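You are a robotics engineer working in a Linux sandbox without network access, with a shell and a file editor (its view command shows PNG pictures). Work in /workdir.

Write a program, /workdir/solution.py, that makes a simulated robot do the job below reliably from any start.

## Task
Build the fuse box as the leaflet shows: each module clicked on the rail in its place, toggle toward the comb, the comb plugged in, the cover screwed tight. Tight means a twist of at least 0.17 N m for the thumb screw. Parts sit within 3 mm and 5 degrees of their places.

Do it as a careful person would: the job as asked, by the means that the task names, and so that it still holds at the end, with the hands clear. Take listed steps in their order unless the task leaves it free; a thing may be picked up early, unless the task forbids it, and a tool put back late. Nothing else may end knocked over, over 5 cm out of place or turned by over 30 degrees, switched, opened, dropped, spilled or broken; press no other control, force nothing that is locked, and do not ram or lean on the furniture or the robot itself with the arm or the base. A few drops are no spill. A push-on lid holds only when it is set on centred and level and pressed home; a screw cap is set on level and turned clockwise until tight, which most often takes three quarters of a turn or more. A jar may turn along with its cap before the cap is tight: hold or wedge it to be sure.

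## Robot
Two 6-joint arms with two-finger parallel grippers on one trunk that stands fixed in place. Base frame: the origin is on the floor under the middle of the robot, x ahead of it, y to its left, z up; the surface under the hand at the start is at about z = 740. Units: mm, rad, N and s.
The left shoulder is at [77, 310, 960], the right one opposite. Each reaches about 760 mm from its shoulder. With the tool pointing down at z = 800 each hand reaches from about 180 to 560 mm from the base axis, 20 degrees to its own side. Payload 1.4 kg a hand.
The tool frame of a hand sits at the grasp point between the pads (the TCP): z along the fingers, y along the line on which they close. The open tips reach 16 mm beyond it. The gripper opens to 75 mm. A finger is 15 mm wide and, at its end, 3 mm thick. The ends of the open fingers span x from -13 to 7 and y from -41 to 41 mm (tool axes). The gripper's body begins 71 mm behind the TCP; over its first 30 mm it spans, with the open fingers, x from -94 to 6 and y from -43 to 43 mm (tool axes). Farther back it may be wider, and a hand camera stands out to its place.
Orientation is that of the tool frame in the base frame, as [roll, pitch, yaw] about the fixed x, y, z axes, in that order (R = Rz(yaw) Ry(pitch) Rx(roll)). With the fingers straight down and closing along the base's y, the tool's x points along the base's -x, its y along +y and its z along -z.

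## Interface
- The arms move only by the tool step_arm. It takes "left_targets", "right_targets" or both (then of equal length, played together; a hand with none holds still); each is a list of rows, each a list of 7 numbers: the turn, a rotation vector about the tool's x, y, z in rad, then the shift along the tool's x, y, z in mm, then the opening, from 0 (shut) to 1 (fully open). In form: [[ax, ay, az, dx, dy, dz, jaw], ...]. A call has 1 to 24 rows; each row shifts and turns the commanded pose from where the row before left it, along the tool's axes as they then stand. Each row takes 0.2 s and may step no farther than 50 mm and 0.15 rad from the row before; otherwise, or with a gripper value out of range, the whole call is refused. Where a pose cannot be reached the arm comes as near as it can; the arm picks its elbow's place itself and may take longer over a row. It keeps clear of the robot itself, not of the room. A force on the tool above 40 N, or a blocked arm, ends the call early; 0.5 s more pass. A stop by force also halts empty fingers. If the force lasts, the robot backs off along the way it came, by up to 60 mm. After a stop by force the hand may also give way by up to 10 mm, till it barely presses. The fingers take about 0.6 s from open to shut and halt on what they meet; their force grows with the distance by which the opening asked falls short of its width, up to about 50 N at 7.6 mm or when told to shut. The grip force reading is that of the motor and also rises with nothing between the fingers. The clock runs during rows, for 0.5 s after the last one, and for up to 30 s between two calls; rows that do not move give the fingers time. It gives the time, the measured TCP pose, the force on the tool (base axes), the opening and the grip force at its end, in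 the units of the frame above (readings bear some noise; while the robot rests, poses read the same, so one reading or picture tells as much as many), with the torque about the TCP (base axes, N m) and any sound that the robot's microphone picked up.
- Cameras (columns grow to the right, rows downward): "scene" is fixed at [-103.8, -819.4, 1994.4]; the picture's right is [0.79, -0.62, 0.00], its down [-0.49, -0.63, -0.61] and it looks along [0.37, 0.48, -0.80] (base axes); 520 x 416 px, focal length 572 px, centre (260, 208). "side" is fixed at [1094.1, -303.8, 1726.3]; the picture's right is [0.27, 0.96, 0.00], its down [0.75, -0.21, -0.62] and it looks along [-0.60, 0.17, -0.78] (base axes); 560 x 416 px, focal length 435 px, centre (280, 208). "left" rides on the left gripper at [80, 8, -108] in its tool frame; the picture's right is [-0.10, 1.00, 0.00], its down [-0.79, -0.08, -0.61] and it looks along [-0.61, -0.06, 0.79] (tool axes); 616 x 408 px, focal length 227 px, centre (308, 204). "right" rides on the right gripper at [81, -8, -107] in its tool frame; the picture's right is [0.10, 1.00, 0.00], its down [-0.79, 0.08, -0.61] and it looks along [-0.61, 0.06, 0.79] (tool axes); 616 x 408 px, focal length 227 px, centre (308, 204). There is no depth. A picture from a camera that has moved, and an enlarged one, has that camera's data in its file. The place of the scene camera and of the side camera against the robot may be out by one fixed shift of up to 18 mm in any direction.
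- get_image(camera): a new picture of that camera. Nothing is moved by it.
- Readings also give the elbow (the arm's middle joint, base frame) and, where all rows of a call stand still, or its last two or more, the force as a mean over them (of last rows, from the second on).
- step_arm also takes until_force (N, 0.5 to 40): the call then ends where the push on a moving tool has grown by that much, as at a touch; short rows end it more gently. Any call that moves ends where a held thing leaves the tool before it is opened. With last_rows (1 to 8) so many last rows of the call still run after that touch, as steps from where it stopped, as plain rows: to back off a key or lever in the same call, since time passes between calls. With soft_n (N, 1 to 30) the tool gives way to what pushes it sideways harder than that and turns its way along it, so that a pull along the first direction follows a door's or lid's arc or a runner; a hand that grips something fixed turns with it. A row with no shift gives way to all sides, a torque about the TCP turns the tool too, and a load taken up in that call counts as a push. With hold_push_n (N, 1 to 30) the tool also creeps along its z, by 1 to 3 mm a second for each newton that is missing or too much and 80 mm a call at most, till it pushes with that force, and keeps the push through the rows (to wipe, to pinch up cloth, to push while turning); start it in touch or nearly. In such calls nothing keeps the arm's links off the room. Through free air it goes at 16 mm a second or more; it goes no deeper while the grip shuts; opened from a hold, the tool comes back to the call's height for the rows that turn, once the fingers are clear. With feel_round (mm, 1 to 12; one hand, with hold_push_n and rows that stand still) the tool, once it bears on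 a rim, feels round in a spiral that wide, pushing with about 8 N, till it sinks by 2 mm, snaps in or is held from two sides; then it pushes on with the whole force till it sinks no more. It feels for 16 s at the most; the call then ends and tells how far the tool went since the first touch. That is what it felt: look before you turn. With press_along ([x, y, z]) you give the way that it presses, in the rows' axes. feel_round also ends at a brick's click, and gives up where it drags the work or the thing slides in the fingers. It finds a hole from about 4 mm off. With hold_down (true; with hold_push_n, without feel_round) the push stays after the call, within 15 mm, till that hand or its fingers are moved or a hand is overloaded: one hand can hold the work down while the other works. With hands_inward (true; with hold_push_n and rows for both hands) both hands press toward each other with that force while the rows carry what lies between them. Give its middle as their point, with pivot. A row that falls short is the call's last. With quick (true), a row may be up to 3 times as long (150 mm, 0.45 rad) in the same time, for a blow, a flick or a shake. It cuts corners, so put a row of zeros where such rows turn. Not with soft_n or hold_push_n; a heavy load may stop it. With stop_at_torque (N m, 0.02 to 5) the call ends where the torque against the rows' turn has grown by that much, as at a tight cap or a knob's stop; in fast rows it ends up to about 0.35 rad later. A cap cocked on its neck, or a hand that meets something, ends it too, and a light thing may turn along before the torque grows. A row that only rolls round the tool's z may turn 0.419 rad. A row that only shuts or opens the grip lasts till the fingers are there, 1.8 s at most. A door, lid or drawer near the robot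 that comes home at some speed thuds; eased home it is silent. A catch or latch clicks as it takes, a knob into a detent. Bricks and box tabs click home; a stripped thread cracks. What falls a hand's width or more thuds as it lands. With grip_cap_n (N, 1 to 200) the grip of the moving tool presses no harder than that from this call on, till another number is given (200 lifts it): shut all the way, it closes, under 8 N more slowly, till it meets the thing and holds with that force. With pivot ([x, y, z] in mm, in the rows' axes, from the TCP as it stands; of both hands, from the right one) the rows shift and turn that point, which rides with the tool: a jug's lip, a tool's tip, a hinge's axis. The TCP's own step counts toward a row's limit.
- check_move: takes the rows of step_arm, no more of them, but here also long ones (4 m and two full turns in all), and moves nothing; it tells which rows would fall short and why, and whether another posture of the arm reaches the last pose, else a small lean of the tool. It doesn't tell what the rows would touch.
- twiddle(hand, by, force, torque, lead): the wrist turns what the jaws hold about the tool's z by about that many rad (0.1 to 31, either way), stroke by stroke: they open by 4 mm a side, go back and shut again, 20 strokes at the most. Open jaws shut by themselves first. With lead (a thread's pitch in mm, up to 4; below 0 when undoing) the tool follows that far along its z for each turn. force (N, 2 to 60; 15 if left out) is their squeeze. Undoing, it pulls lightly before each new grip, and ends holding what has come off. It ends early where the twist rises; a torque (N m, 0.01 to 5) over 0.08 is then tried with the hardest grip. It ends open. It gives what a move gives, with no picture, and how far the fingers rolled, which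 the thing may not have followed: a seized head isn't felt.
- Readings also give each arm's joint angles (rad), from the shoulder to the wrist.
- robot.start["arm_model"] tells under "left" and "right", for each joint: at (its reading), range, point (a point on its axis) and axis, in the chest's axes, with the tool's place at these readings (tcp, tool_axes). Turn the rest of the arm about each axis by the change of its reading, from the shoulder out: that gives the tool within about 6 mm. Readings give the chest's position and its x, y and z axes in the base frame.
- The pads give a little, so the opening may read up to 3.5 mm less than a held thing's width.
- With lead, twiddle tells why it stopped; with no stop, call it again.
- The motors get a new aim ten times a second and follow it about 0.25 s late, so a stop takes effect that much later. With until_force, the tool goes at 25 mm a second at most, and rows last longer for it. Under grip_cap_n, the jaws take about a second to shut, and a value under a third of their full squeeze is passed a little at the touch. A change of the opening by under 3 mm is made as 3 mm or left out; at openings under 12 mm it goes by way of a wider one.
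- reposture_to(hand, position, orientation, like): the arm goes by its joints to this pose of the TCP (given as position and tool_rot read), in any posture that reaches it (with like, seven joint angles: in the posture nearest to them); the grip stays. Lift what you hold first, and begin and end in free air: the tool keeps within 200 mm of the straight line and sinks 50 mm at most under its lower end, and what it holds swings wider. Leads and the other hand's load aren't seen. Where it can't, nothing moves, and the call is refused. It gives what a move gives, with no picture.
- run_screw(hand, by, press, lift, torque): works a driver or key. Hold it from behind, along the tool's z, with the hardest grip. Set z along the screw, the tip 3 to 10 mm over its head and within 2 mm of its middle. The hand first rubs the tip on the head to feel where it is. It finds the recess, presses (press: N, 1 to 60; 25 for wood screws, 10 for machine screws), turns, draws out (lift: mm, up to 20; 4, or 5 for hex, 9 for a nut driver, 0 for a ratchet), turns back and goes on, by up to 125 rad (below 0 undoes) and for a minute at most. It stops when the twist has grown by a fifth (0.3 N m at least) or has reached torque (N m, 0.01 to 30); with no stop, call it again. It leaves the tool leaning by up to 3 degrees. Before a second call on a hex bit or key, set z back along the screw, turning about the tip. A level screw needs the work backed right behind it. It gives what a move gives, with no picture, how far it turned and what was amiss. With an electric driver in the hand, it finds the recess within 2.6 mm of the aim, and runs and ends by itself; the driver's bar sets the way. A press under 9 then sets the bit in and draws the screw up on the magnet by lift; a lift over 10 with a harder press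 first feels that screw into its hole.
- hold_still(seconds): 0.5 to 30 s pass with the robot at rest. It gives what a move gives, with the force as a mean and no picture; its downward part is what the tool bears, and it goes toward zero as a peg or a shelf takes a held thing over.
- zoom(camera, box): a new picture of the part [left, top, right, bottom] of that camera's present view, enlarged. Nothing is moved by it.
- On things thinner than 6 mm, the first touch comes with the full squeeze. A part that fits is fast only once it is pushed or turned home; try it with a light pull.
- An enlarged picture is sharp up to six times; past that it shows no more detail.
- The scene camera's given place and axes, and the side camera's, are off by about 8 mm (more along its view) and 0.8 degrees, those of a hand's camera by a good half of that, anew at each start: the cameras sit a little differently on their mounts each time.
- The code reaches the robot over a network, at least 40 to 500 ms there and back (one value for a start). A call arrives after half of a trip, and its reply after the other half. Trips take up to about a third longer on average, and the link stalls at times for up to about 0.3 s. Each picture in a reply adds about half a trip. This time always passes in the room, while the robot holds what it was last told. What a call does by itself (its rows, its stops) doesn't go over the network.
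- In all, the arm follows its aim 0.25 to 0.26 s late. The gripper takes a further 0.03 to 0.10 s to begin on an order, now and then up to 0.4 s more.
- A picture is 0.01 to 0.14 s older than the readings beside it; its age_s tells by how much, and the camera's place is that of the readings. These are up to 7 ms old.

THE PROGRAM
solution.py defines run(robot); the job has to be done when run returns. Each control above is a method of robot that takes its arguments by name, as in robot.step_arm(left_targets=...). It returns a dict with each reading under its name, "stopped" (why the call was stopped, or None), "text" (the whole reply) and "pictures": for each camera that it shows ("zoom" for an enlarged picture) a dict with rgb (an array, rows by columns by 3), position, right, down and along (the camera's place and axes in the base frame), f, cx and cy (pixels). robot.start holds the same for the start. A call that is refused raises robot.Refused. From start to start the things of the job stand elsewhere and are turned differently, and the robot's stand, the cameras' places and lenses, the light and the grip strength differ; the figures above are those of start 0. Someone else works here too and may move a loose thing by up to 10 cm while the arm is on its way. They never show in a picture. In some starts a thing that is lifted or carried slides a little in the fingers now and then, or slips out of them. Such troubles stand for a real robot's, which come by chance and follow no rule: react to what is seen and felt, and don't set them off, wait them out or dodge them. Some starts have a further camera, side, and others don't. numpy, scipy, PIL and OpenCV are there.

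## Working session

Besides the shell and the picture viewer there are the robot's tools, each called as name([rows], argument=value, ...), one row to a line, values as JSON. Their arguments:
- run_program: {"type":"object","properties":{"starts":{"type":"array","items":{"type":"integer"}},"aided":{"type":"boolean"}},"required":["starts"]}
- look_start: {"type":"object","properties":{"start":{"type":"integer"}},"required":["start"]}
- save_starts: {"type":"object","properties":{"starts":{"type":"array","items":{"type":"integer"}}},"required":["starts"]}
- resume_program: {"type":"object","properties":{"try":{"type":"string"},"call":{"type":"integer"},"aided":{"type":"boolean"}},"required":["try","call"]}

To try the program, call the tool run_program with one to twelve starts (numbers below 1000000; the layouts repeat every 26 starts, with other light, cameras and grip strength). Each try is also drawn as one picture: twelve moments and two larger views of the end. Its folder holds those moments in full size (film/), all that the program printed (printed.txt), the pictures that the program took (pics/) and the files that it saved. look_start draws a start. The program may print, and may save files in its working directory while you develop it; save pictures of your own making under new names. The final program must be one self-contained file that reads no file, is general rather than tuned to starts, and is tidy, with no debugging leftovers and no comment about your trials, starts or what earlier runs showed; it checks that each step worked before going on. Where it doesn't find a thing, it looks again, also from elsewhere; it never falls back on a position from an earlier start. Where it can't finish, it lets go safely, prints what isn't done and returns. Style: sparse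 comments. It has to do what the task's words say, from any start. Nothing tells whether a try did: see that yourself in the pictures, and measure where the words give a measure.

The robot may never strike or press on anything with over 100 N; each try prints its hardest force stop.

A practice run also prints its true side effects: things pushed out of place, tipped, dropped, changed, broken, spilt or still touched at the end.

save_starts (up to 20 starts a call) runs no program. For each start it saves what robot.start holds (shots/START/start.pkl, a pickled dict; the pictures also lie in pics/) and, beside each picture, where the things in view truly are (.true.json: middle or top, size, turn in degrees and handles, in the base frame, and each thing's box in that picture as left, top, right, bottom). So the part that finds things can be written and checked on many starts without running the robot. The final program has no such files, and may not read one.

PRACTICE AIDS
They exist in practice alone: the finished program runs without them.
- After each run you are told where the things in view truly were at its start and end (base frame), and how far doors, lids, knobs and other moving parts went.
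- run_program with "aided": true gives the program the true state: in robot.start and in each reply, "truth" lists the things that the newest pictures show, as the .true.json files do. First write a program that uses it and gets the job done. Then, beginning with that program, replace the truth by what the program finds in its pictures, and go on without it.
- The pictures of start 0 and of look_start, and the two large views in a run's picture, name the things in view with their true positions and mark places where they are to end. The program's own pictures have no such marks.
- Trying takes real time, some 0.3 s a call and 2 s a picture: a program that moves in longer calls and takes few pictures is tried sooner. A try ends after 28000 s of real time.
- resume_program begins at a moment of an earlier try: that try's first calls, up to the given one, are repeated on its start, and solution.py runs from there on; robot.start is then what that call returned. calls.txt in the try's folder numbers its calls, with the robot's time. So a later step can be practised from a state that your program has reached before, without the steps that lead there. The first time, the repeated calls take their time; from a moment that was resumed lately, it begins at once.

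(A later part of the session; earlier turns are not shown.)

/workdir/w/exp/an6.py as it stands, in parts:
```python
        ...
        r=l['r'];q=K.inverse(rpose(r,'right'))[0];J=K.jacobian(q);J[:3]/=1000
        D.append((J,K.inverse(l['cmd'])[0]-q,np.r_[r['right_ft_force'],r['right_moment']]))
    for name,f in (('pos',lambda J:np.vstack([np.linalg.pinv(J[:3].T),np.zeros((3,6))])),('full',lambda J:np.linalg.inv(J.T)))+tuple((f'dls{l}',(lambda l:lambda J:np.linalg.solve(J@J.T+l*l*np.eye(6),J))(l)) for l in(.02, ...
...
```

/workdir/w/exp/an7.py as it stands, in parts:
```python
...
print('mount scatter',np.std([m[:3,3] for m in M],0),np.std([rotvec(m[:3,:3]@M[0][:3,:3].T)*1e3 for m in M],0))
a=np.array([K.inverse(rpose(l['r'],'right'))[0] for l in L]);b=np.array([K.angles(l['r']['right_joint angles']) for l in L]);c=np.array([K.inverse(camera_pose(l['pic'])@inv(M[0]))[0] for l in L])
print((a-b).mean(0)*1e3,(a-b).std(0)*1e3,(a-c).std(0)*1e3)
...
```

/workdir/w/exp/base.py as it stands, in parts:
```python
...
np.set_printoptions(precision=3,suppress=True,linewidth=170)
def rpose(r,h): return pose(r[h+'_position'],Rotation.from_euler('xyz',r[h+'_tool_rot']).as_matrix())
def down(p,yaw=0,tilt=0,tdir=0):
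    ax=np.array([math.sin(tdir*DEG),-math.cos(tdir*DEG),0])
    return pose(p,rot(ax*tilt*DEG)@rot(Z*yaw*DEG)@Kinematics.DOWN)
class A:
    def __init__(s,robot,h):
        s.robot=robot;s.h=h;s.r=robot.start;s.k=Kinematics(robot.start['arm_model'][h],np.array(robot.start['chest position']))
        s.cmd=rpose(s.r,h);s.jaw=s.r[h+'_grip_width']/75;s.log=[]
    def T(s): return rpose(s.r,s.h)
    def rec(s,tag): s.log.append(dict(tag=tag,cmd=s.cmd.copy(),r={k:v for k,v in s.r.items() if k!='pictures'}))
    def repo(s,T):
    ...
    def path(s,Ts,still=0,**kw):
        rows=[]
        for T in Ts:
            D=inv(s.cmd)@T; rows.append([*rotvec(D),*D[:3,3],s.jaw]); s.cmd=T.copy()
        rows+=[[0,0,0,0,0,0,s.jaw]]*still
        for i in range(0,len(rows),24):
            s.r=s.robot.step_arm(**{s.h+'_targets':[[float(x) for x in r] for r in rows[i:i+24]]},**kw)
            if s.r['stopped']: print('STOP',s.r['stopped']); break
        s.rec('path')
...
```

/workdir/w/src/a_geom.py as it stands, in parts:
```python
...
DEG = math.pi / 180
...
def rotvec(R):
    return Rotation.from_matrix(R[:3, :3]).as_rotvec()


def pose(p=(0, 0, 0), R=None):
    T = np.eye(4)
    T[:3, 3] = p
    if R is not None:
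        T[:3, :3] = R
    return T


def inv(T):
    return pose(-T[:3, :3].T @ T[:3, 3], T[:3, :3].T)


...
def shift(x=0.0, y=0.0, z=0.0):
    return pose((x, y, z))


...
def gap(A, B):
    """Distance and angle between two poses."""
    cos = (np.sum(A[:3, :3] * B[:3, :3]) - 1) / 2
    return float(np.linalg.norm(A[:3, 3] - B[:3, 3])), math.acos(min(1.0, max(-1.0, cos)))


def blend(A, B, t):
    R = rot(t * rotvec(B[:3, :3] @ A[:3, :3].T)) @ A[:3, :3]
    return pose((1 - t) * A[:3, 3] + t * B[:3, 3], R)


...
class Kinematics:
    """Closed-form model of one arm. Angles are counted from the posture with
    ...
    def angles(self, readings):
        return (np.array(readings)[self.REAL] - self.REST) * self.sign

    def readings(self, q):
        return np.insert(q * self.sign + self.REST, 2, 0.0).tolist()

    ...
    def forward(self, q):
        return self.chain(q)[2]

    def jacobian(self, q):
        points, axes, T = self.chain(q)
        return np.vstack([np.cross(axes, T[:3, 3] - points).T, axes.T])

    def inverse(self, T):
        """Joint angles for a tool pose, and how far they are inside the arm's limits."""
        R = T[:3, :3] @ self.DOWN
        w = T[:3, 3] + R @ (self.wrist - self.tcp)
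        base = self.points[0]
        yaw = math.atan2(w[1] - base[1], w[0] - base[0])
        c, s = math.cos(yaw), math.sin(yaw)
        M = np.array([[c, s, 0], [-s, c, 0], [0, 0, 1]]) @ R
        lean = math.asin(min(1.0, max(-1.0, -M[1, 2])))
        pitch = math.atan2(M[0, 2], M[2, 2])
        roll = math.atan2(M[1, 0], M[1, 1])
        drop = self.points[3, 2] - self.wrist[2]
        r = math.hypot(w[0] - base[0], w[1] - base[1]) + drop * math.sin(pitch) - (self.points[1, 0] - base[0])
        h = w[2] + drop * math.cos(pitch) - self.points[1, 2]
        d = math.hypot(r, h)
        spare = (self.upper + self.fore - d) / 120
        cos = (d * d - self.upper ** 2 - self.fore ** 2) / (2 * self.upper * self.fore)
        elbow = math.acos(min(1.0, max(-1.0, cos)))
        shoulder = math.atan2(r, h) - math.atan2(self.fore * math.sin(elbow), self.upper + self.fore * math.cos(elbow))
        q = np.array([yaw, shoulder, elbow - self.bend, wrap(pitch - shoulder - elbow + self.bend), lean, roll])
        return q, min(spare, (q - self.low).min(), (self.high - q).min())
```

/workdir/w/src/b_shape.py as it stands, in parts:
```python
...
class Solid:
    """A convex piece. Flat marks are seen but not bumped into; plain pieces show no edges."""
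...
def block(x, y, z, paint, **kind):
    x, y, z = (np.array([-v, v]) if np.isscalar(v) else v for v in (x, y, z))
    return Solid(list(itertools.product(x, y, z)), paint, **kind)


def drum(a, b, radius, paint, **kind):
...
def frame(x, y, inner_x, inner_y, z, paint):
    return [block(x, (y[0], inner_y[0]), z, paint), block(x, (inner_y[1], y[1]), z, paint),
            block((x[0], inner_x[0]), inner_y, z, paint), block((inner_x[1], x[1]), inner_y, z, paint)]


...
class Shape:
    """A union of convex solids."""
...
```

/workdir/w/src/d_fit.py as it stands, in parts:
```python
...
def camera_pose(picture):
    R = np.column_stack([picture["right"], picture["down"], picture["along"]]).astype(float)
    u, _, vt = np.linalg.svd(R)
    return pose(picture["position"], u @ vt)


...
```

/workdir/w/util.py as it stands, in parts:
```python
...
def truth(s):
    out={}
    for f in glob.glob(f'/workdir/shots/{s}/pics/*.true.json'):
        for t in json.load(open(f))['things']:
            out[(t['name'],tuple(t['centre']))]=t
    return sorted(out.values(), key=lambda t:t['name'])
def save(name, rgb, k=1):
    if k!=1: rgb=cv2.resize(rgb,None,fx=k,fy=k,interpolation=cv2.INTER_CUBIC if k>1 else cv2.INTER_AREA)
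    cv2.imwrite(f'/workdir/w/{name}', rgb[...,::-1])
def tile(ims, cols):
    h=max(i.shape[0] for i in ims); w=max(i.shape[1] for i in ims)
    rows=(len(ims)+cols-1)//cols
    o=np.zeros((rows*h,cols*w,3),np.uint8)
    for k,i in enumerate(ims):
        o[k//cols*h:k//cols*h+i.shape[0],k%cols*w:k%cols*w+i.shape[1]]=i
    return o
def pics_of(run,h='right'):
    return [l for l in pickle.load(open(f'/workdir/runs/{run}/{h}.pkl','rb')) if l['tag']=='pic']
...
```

```bash
cd /workdir/w/src; cat >> c_models.py <<'E'


FINGER_LEVELS = ((16, 4.5, -3, 0.4, 2.6), (14, 6.5, -5.2, 0, 2.9), (-13.3, 6.9, -30.3, 0.7, 7.5),
                 (-45, 6.6, -60, 2.9, 21), (-63, 7, -93, 3, 23))
FINGERS = {}


def fingers(width):
    """Both fingers at an opening, in the tool frame."""
    half = round(width * 2) / 4
    if half not in FINGERS:
        rings = [[(x, y + half, z) for x in (front, back) for y in (inner, outer)] for z, front, back, inner, outer in FINGER_LEVELS]
        FINGERS[half] = Shape([Solid(np.array(a + b) * [1, e, 1], "black") for a, b in zip(rings, rings[1:]) for e in (-1, 1)])
    return FINGERS[half]


PALM = Shape([block((-94, 9), 52, (-84, -58), "black"), drum((-44, 0, -84), (-44, 0, -200), 34, "black")])
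E
cat > e_arm.py <<'E'
from d_fit import *
from c_models import *

# ---------------------------------------------------------------- arms

def pose_error(goal, T):
    return np.concatenate([goal[:3, 3] - T[:3, 3], rotvec(goal[:3, :3] @ T[:3, :3].T)])


class Arm:
    """One arm. Its joints are soft and stick, so motor aims lead the wanted angles by the learnt friction."""

    SLACK = np.array([4.0, 1.6, 0.3, 0.6, 2.1, 1.2]) / 1000
    SCATTER = np.array([1.0, 2.5, 6.0, 3.0, 2.0, 2.0]) / 1000
    STIFFNESS = np.array([80.0, 80.0, 80.0, 40.0, 10.0, 10.0])
    CHOICES = [np.flatnonzero(c) for c in itertools.product((0, 1), repeat=6)][1:]

    def __init__(self, robot, name):
        self.robot, self.name, self.sign = robot, name, 1 if name == "left" else -1
        start = robot.start
        self.kin = Kinematics(start["arm_model"][name], np.array(start["chest position"]))
        self.offset, self.slack = np.zeros(6), np.zeros(6)
        self.lead = np.array([[-5, -33, -22, -19, -15, -12], [5, 27, 17, 16, 18, 12]]) / 1000
        self.motors = None
        self.read(start)
        self.aim, self.jaw = self.motors.copy(), self.width
        self.mount = inv(self.kin.forward(self.motors)) @ camera_pose(start["pictures"][name])
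        self.part = self.grasp = None

    def read(self, reply):
        n = self.name
        told = pose(reply[n + "_position"], Rotation.from_euler("xyz", reply[n + "_tool_rot"]).as_matrix())
        q = self.kin.angles(reply[n + "_joint angles"])
        w = np.repeat([1 / 0.2, 1000], 3)
        J = self.kin.jacobian(q) * w[:, None]
        q = q + np.linalg.solve(J.T @ J + 1e6 * np.eye(6), J.T @ (w * pose_error(told, self.kin.forward(q))))
        if self.motors is not None:
            self.slack = np.clip(self.slack - (q - self.motors), -self.SLACK, self.SLACK)
        self.motors, self.reply = q, reply
        self.width = float(reply[n + "_grip_width"])
        self.force = np.array(reply.get(n + "_mean force") or reply[n + "_ft_force"], float)

    @property
    def q(self):
        return self.motors + self.offset + self.slack

    @property
    def T(self):
        return self.kin.forward(self.q)

    def send(self, aims, still=0, **options):
        """Plays motor aims, one row or more for each. Returns why the robot stopped them, if it did."""
        rows, ends, at = [], [], self.aim
        before = self.kin.forward(at)
        for aim in list(aims) + [aims[-1] if len(aims) else at] * still:
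            aim = self.kin.clamp(aim)
            mm, rad = gap(before, self.kin.forward(aim))
            parts = max(1, math.ceil(max(mm / 45, rad / 0.135)))
            for k in range(1, parts + 1):
                ends.append(at + (aim - at) * k / parts)
                T = self.kin.forward(ends[-1])
                step = inv(before) @ T
                rows.append([float(v) for v in (*rotvec(step), *step[:3, 3], min(1.0, max(0.0, self.jaw / 75)))])
                before = T
            at = aim
        for k in range(0, len(rows), 24):
            reply = self.robot.step_arm(**{self.name + "_targets": rows[k:k + 24]}, **options)
            self.aim = ends[min(k + 24, len(rows)) - 1]
            self.read(reply)
            if reply["stopped"]:
                return reply["stopped"]
        return None

    def aim_for(self, q, way):
        """Motor aims that bring the joints to q, coming the given ways; a joint with no way rests."""
        lead = np.where(way > 0, self.lead[1], np.where(way < 0, self.lead[0], self.lead.mean(axis=0)))
        return q - self.offset + np.where(way == 0, -self.slack, way * self.SLACK) + lead

    def learn(self, way, before, rate):
        lag, moved = self.aim - self.motors, (self.motors - before) * way > 0.0015
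        for j in np.flatnonzero(way):
            k = int(way[j] > 0)
            if moved[j]:
                self.lead[k, j] += rate * np.clip(lag[j] - self.lead[k, j], -0.02, 0.02)
            elif lag[j] * way[j] > self.lead[k, j] * way[j]:
                self.lead[k, j] += np.clip(lag[j] - self.lead[k, j], -0.006, 0.006)

    def follow(self, path, free=True, **options):
        """Runs through joint angles, one row each."""
        here, way, aims, before = self.q, np.zeros(6), [], self.motors
        for k, q in enumerate(path):
            ahead = path[min(k + 2, len(path) - 1)] - here
            turned = np.where(np.abs(ahead) > 0.002, np.sign(ahead), way)
            if not aims:
                aims.append(self.aim_for(here, turned))
            way, here = turned, q
            aims.append(self.aim_for(q, way))
        stop = self.send(aims, still=1, **options)
        if free and not stop:
            self.learn(way, before, 0.4)
        return stop

    def trim(self, goal, weights, point):
        """One small step toward a pose, by the joints that do it most surely."""
        T = self.T
        error = pose_error(goal @ shift(*point), T @ shift(*point)) * weights
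        J = self.kin.jacobian(self.q)
        J[:3] += np.cross(J[3:].T, T[:3, :3] @ point).T
        J *= weights[:, None]
        doubt = np.sum(J * J, axis=0) * self.SCATTER ** 2
        best, step = error @ error, np.zeros(6)
        for joints in self.CHOICES:
            A = J[:, joints]
            d = np.linalg.solve(A.T @ A + 400 * np.eye(len(joints)), A.T @ error)
            cost = np.sum((error - A @ d) ** 2) + doubt[joints].sum()
            if cost < best:
                best, step = cost, np.zeros(6)
                step[joints] = d
        if not step.any():
            return False
        way, before = np.sign(step), self.motors
        self.send([self.aim_for(self.q, way), self.aim_for(self.q + step, way)], still=1)
        self.learn(way, before, 0.7)
        return True

    def settle(self, goal, across=0.7, height=1.2, deg=0.8, point=(0, 0, 0), tries=5):
        """Trims the pose until a point on the tool is within the tolerances."""
        weights, point = 1 / np.array([across, across, height] + [deg * DEG] * 3), np.array(point, float)
        for _ in range(tries):
            if np.abs(pose_error(goal @ shift(*point), self.T @ shift(*point)) * weights).max() < 1:
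                return True
            if not self.trim(goal, weights, point):
                break
        return False

    def line(self, goal, mm=25.0, start=None):
        start = self.T if start is None else start
        far, angle = gap(start, goal)
        n = max(1, math.ceil(max(far / mm, angle / (mm * 0.004))))
        return [self.kin.inverse(blend(start, goal, k / n))[0] for k in range(1, n + 1)]

    def slide(self, goal, mm=25.0, **options):
        return self.follow(self.line(goal, mm), **options)

    def grip(self, width, **options):
        self.jaw = width
        return self.send([self.aim], **options)
E
python - <<'E'
import re
p='/workdir/w/src/a_geom.py';s=open(p).read()
s=s.replace('''    def inverse(self, T):''','''    def clamp(self, q):
        """Joint angles kept inside their ranges and short of the stretched elbow."""
        q = np.clip(q, self.low + 0.004, self.high - 0.004)
        q[2] = max(q[2], 0.14 - self.bend)
        return q

    def inverse(self, T):''')
open(p,'w').write(s)
E
cat > /workdir/w/exp/dev.py <<'E'
import sys,pickle,time
sys.path[:0]=['/workdir/w/src','/workdir/w','/workdir/w/exp']
from e_arm import *
from base import down,rpose
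np.set_printoptions(precision=1,suppress=True,linewidth=170)
def jpath(a,T,rate=.08):
    q0=a.q;q1=a.kin.inverse(T)[0];n=int(np.abs(q1-q0).max()/rate)+2
    return [q0+(q1-q0)*(i+1)/n for i in range(n)]
def err(a,T): e=pose_error(T,a.T);e[3:]*=1000;return e
E
cat > /workdir/solution.py <<'E'
import sys; sys.path.insert(0,'/workdir/w/exp')
from dev import *
def run(robot):
    a=Arm(robot,'left');rng=np.random.default_rng(0)
    for k in range(8):
        T=down([370+rng.uniform(-40,40),60+rng.uniform(-40,90),900],-90+rng.uniform(-8,8))
        a.follow(jpath(a,T));print('move',err(a,T))
        for dz in(0,-25,-8):
            T=shift(0,0,dz)@T
            if dz: a.slide(T,10);print(' down',err(a,T))
            for i in range(5):
                w=1/np.array([.6,.6,1.2]+[.8*DEG]*3)
                if np.abs(pose_error(T,a.T)*w).max()<1 or not a.trim(T,w,np.zeros(3)):break
                print('    trim',err(a,T))
    print(a.lead*1000)
    print(robot.check_move(left_targets=[[0,0,0,0,0,10,1],[0,0,0,-400,0,10,1]])['text'])
    T=down([330,330,800],0);a.follow(jpath(a,shift(0,0,90)@T));a.grip(0);a.slide(T)
    print(a.slide(shift(0,0,-60)@T,4,until_force=8),a.T[:3,3],a.force);print(a.reply['text'])
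    z=a.T.copy()
    for k in range(3):
        r=robot.step_arm(left_targets=[[0,0,0,0,0,-10,0]]+[[0]*7]*2);a.read(r);print(a.T[:3,3],a.force)
    for k in range(2):
        q=a.kin.inverse(shift(0,0,20+10*k)@z)[0];Tq=a.kin.forward(q);t=a.reply['t']
        r=robot.reposture_to(hand='left',position=Tq[:3,3].tolist(),orientation=Rotation.from_matrix(Tq[:3,:3]).as_euler('xyz').tolist(),like=a.kin.readings(q));a.read(r);a.aim=q
        print('repo',r['t']-t,(q-a.motors)*1e3,r['text'][:200])
    a.slide(shift(0,0,-2)@z,5,free=False);print(a.T[:3,3],a.force)
    J=a.kin.jacobian(a.q)[:3]/1000;q0=a.motors.copy()
    for F in([0,0,-5],[0,0,-10],[0,0,-15],[0,0,-20],[0,0,-25],[0,0,-30],[0,0,-20],[0,0,-10],[0,0,0]):
        st=a.send([q0+J.T@F/a.STIFFNESS],still=3);print(F,st,a.T[:3,3],a.force,(a.aim-a.motors)*1e3,np.array(a.reply['left_moment'])*100)
        if st: break
E
```

```text
(no output)
```

run_program(starts=[1])

```text
start 1: the program ran to its end; ended at 113 s after 77 calls; force stops 0; side effects: none; picture: runs/011_start1/film.png
truly, at the start (base frame, mm): fuse box middle [620.0, -70.0, 785.0], turned -90.0 degrees; neutral bar middle [513.0, 180.0, 754.0], turned -103.0 degrees; earth bar middle [580.0, 442.0, 766.0], turned 1.0 degrees; busbar comb middle [306.0, -181.0, 749.0], turned -165.0 degrees; fuse box cover middle [508.0, -553.0, 785.0], turned -17.0 degrees; earth leakage module middle [653.0, 149.0, 758.0], turned -60.0 degrees; rail breaker middle [425.0, 270.0, 792.0], turned -89.0 degrees; rail breaker middle [423.0, 414.0, 792.0], turned -89.0 degrees; rail breaker middle [541.0, 320.0, 792.0], turned -89.0 degrees; rail breaker middle [542.0, 272.0, 792.0], turned -89.0 degrees; rail breaker middle [424.0, 366.0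, 792.0], turned -89.0 degrees; rail breaker middle [424.0, 318.0, 792.0], turned -89.0 degrees; thumb screw middle [402.0, -140.0, 755.0], turned 80.0 degrees; thumb screw middle [453.0, -92.0, 755.0], turned -96.0 degrees; breaker board middle [519.0, 344.0, 749.0], turned -89.0 degrees; cover board middle [493.0, -415.0, 754.0], turned -95.0 degrees
truly, at the end (base frame, mm): fuse box middle [620.0, -70.0, 785.0], turned -90.0 degrees; neutral bar middle [513.0, 180.0, 754.0], turned -103.0 degrees; earth bar middle [581.0, 442.0, 766.0], turned 1.0 degrees; busbar comb middle [306.0, -181.0, 749.0], turned -165.0 degrees; fuse box cover middle [508.0, -553.0, 785.0], turned -17.0 degrees; earth leakage module middle [653.0, 149.0, 758.0], turned -60.0 degrees; rail breaker middle [425.0, 270.0, 792.0], turned -89.0 degrees; rail breaker middle [423.0, 414.0, 792.0], turned -89.0 degrees; rail breaker middle [541.0, 320.0, 792.0], turned -89.0 degrees; rail breaker middle [542.0, 272.0, 792.0], turned -89.0 degrees; rail breaker middle [424.0, 366.0, 792.0], turned -89.0 degrees; rail breaker middle [425.0, 318.0, 792.0], turned -89.0 degrees; thumb screw middle [402.0, -140.0, 755.0], turned 80.0 degrees; thumb screw middle [453.0, -92.0, 755.0], turned -96.0 degrees; breaker board middle [519.0, 344.0, 749.0], turned -89.0 degrees; cover board middle [493.0, -415.0, 754.0], turned -95.0 degrees
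.14, 0.0, 3.14]
left_ft_force: [-0.3, 0.3, -0.2]
left_moment: [0.01, 0.04, -0.01]
left_grip_width: 0.0
left_finger_force: 40.4
left_joint angles: [-0.094, 0.442, 0.0, 2.122, 0.579, 1.573, -0.096]
left_elbow: [192.1, 312.9, 1198.8]
right_position: [266.1, -458.0, 1017.9]
right_tool_rot: [-3.134, -0.005, 3.128]
right_ft_force: [-0.4, -0.1, 0.3]
right_moment: [0.0, 0.0, 0.0]
right_grip_width: 75.0
right_finger_force: 0.1
right_joint angles: [-0.559, 0.099, 0.0, 1.571, 1.47, 1.581, -0.546]
right_elbow: [99.1, -325.1, 1222.9]
left joints allow a turn about the tool's z of: [2.094, -2.269]
chest position: [0.1, -0.0, 960.0]
chest axes: [[1.0, 0.0, 0.0], [0.0, 1.0, 0.0], [0.0, 0.0, 1.0]]
stopped in row 8 (left hand): the force on the tool changed by as much as was asked; the commanded pose now lies on the row's line, as far along as the tool got
[326.4 330.4 787.8] [ 0.8  0.6 -3.3]
[324.7 330.2 795.3] [-0.   0.  -4.5]
[326.4 330.4 806.4] [ 0.3  0.1 -4.7]
repo 0.9000000000000057 [ -0.8  -7.6   2.7 -14.2  -0.2   0.2] t: 97.9
left_position: [328.1, 330.6, 805.8]
left_tool_rot: [3.141, -0.017, -3.141]
left_ft_force: [1.2, 0.2, 0.1]
left_moment: [0.02, 0.11, -0.03]
left_grip_width: 0.0
left_finger_force: 40.9
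left_jo
repo 0.7999999999999972 [  0.7 -29.9 -10.3  15.   -0.8   0.6] t: 98.7
left_position: [326.9, 330.3, 806.9]
left_tool_rot: [3.141, -0.024, 3.14]
left_ft_force: [0.4, -0.3, -3.9]
left_moment: [0.03, -0.09, 0.02]
left_grip_width: 0.0
left_finger_force: 40.6
left_jo
[332.7 331.  786.5] [ 0.2 -0.5  4.7]
[0, 0, -5] None [331.1 330.8 785.9] [1.3 0.1 3.2] [ 1.5 17.4  5.  -6.4 -2.4 -0.2] [ 0. 10. -4.]
[0, 0, -10] None [329.9 330.7 785.6] [-1.3  0.3  7.4] [ -1.3  29.8  14.1 -15.4  -3.7   1.8] [ -8. -52.   2.]
[0, 0, -15] None [327.6 330.5 785. ] [-1.8  0.3 11.4] [ -0.2  44.4  19.6 -24.5  -4.5   1.7] [ -8. -80.   3.]
[0, 0, -20] None [324.4 330.2 784.6] [-3.8  0.4 15.3] [  1.1  56.1  30.  -41.5  -6.3   3.7] [ -12. -138.    3.]
[0, 0, -25] None [321.9 329.3 783.3] [-3.5  0.4 18. ] [ -0.7  73.6  29.6 -41.7  -4.3   6.5] [ -13. -163.   -3.]
[0, 0, -30] None [322.  329.1 783.2] [-5.4  0.7 21.6] [ -0.9  87.8  38.3 -46.5  -4.9   7.2] [ -20. -181.    4.]
[0, 0, -20] None [322.  329.  783.3] [-6.2  0.2 16. ] [ -0.3  58.   21.6 -37.7  -0.1   6.8] [ -12. -149.   -2.]
[0, 0, -10] None [322.  329.  784.3] [-6.4 -0.   8.4] [  0.1  29.6   5.4 -31.1   2.6   6.5] [  0. -80.  -9.]
[0, 0, 0] None [323.8 329.2 785.3] [-4.1 -0.2  0.7] [  0.1   0.4  -9.1 -18.7   6.4   6.4] [-5.  7. -7.]
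```

```bash
cd /workdir/runs/011_start1; head -c 5500 printed.txt | grep -v "^right\|^left"
```

```text
move [-1.1  4.1  1.6 15.   3.3  1.3]
    trim [  0.2  -1.1  -0.1 -11.3   1.8   1.9]
    trim [ 0.4  0.4  0.3 -3.4 -0.7  1.8]
 down [ 1.2 -0.3  2.5 -5.4 -3.3  1.8]
    trim [-0.  -0.6  0.3 -5.5  4.1  7.6]
 down [ 2.2 -0.4  1.2  0.  -4.2  5.9]
    trim [ 0.9 -1.1  0.4 -5.4  4.2 -1.3]
    trim [-0.5  0.2  0.6  0.1 10.3 -1.3]
move [-1.2  1.  -3.9 16.3 11.3  3.2]
    trim [-0.   0.1  2.5  3.1 -5.6 -0.1]
    trim [-0.4  0.2 -0.4  7.   3.2 -6.9]
 down [-0.7 -0.8  0.1 -0.1  2.9 -3.7]
    trim [-0.8 -0.8  0.   0.   3.  -3.7]
    trim [-0.2  0.2 -0.   0.3  3.3 -0.2]
 down [ 0.3 -0.2 -0.8 -3.  -0.8 -0.2]
move [-0.3  0.2 -0.9  3.9  8.7  5. ]
 down [ 0.2 -0.  -0.8 -1.   1.7  2.2]
 down [-1.2  1.   0.2 -3.2 -1.3  2.2]
    trim [ 0.8 -0.5 -0.2 -9.4 -9.9  2.2]
    trim [-0.2  0.2 -0.  -6.4 -5.7  2.2]
move [-1.2  1.3 -2.7  0.9  7.2  0.1]
    trim [ 0.2  0.3 -2.4 -2.9  1.2  2.6]
    trim [  0.6  -0.1   3.4 -11.5 -12.2   9.1]
    trim [  0.5   0.    2.7 -11.1 -11.3   6.2]
    trim [ 0.4  0.2  0.8 -8.3 -6.8  1.4]
 down [-0.1 -0.2  0.8  0.   0.5 -1.5]
 down [ 0.4 -0.5  0.5 -1.3 -1.5 -1.8]
move [-0.1  2.3 -1.5  6.5  4.6  8.2]
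    trim [ 0.2  1.6 -1.2  5.6  3.6 -4. ]
    trim [-0.4 -0.   1.7 -7.3  4.9 -7.2]
    trim [-0.5  1.  -1.5  0.8  7.5 -7.2]
    trim [ 0.5 -0.2 -1.1 -4.2  2.2 -1.7]
 down [ 0.1  0.7 -0.3 -0.6  2.5 -1. ]
    trim [-1.2 -1.1 -0.2 -1.   2.1 -6.2]
    trim [-0.8  0.2 -0.7  0.2  3.3 -3.3]
    trim [ -0.3   0.1  -0.6  -0.3   2.9 -11.1]
 down [ 0.6 -0.8  1.5 -0.8 -1.2  1.3]
    trim [ 0.1 -0.6 -4.8  8.   8.3  6.9]
    trim [-0.1 -0.4  1.2  9.4  9.8  5.7]
move [ 1.9 -1.3  0.2 -6.3 -6.1 -4.9]
    trim [ 0.8 -0.8  0.3 -4.2 -3.4  5.2]
    trim [-0.5  0.3  0.4  0.1  2.4  1.9]
 down [ 1.6 -1.2  3.2 -8.  -8.5 -1.3]
    trim [ 1.3 -0.9  2.8 -6.9 -7.  -2.3]
    trim [ 0.3 -0.2 -1.2  0.6  3.  -2. ]
 down [-0.2 -0.1  2.5 -4.5 -3.8  6.7]
    trim [ 0.3  0.1  0.4 -2.6 -1.2 -9.4]
move [ 1.5  0.3 -0.4 -2.2 -0.4  0.2]
    trim [ 1.   0.5 -0.4 -1.5  0.4  5.7]
    trim [ 0.1 -0.3 -0.4 -1.5  0.4  9.2]
 down [ 0.   0.2  0.6 -5.5 -3.9 -3.8]
 down [ 0.2 -0.3 -0.8 -2.  -0.2  4.8]
move [-1.1 -2.2 -1.1  0.8  3.1  0.9]
    trim [ 0.3 -0.8 -0.8  0.2  2.3  5.7]
    trim [ 0.5 -0.  -0.5  4.5 -0.3 10.6]
 down [-0.1  0.2  1.2 -1.9 -2.3 -2.6]
 down [-0.2  0.2 -1.   0.4  0.4  0.2]
[[ -8.  -27.4 -21.9 -14.   -7.9 -13.2]
 [  9.1  23.5   9.5  15.   11.5  15.8]]
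stopped in row 8 (left hand): the force on the tool changed by as much as was asked; the commanded pose now lies on the row's line, as far along as the tool got [331.7 330.9 786.7] [-0.3  0.3 -0.2]
t: 93.4
chest position: [0.1, -0.0, 960.0]
chest axes: [[1.0, 0.0, 0.0], [0.0, 1.0, 0.0], [0.0, 0.0, 1.0]]
stopped in row 8 (left hand): the force on the tool changed by as much as was asked; the commanded pose now lies on the row's line, as far along as the tool got
[326.4 330.4 787.8] [ 0.8  0.6 -3.3]
[324.7 330.2 795.3] [-0.   0.  -4.5]
[326.4 330.4 806.4] [ 0.3  0.1 -4.7]
repo 0.9000000000000057 [ -0.8  -7.6   2.7 -14.2  -0.2   0.2] t: 97.9
repo 0.7999999999999972 [  0.7 -29.9 -10.3  15.   -0.8   0.6] t: 98.7
[332.7 331.  786.5] [ 0.2 -0.5  4.7]
[0, 0, -5] None [331.1 330.8 785.9] [1.3 0.1 3.2] [ 1.5 17.4  5.  -6.4 -2.4 -0.2] [ 0. 10. -4.]
[0, 0, -10] None [329.9 330.7 785.6] [-1.3  0.3  7.4] [ -1.3  29.8  14.1 -15.4  -3.7   1.8] [ -8. -52.   2.]
[0, 0, -15] None [327.6 330.5 785. ] [-1.8  0.3 11.4] [ -0.2  44.4  19.6 -24.5  -4.5   1.7] [ -8. -80.   3.]
[0, 0, -20] None [324.4 330.2 784.6] [-3.8  0.4 15.3] [  1.1  56.1  30.  -41.5  -6.3   3.7] [ -12. -138.    3.]
[0, 0, -25] None [321.9 329.3 783.3] [-3.5  0.4 18. ] [ -0.7  73.6  29.6 -41.7  -4.3   6.5] [ -13. -163.   -3.]
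[0, 0, -30] None [322.  329.1 783.2] [-5.4  0.7 21.6] [ -0.9  87.8  38.3 -46.5  -4.9   7.2] [ -20. -181.    4.]
[0, 0, -20] None [322.  329.  783.3] [-6.2  0.2 16. ] [ -0.3  58.   21.6 -37.7  -0.1   6.8] [ -12. -149.   -2.]
[0, 0, -10] None [322.  329.  784.3] [-6.4 -0.   8.4] [  0.1  29.6   5.4 -31.1   2.6   6.5] [  0. -80.  -9.]
[0, 0, 0] None [323.8 329.2 785.3] [-4.1 -0.2  0.7] [  0.1   0.4  -9.1 -18.7   6.4   6.4] [-5.  7. -7.]
```

```bash
cd /workdir/w/exp; cat > maps.py <<'E'
import sys;sys.path[:0]=['/workdir/w']
from util import *
ims=[];k=.29
col={'fuse box':(90,90,90),'neutral bar':(0,0,255),'earth bar':(0,160,0),'busbar comb':(220,90,0),'fuse box cover':(150,150,220),'earth leakage module':(200,0,200),'rail breaker':(200,0,0),'thumb screw':(0,0,0)}
P=lambda x,y:(int((700-y)*k),int((820-x)*k))
for s in range(26):
    im=np.full((int(640*k),int(1420*k),3),255,np.uint8)
    cv2.rectangle(im,P(445,150),P(235,-150),(190,255,190),-1)
    for t in truth(s):
        a=np.radians(t['yaw']);w,d=t['size'][:2];R=np.array([[np.cos(a),-np.sin(a)],[np.sin(a),np.cos(a)]])
        if t['name']=='earth leakage module':w=80
        c=np.array([[-1,-1],[1,-1],[1,1],[-1,1]])*[w/2,d/2]@R.T+t['centre'][:2]
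        pts=np.array([P(*p) for p in c]);cv2.polylines(im,[pts],True,col.get(t['name'],(210,180,90)),1,cv2.LINE_AA)
        if t['name'] in('thumb screw','busbar comb','neutral bar','earth bar'):cv2.fillPoly(im,[pts],col[t['name']])
    cv2.putText(im,str(s),(3,14),0,.5,(0,0,0),1);im[-1]=0;im[:,-1]=0;ims.append(im)
save('a.png',tile(ims,4))
E
python maps.py
```

```text
(no output)
```

View /workdir/w/a.png

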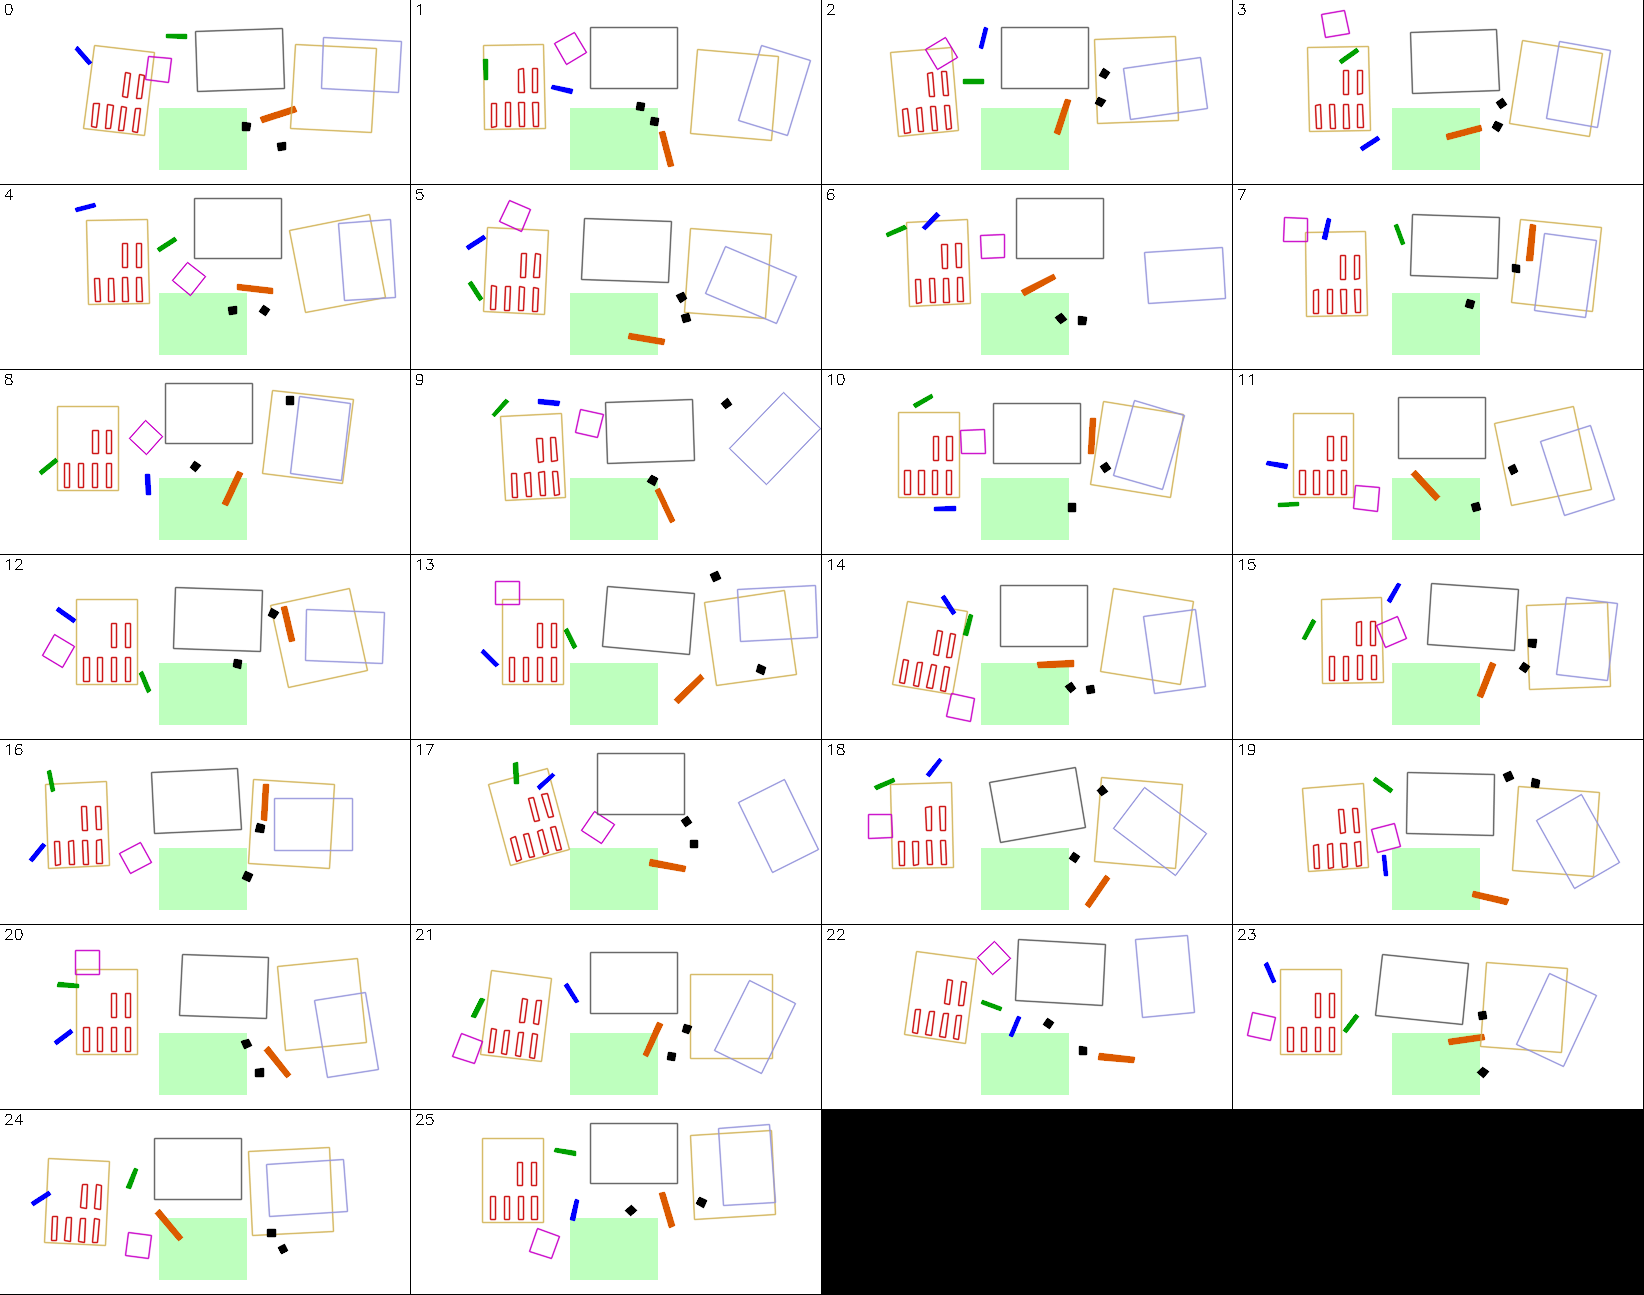

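```bash
cd /workdir/w/exp; cat > an8.py <<'E'
from viz import *
def mos(s,h,k):
    L=[l['pic']['rgb'] for l in pics_of(f'010_start{s}',h) if l['kind']==k];return tile(L,3)
L=pics_of('010_start3','left');print([(l['pic']['f'],l['pic']['cx'],l['pic']['cy']) for l in L[3:9]])
top=np.hstack([pics_of('010_start3','left')[0]['pic']['rgb'],pics_of('010_start4','left')[1]['pic']['rgb'],pics_of('010_start8','left')[1]['pic']['rgb']])
save('a.png',np.vstack([top,mos(3,'left',0),mos(13,'right',2)]),.75)
E
OMP_NUM_THREADS=1 python an8.py
```

```text
[(680.2, 924.0, 612.0), (679.9, 308.0, 611.8), (680.2, -308.0, 612.0), (680.2, 924.0, 204.0), (679.9, 308.0, 204.0), (680.2, -308.0, 204.0)]
```

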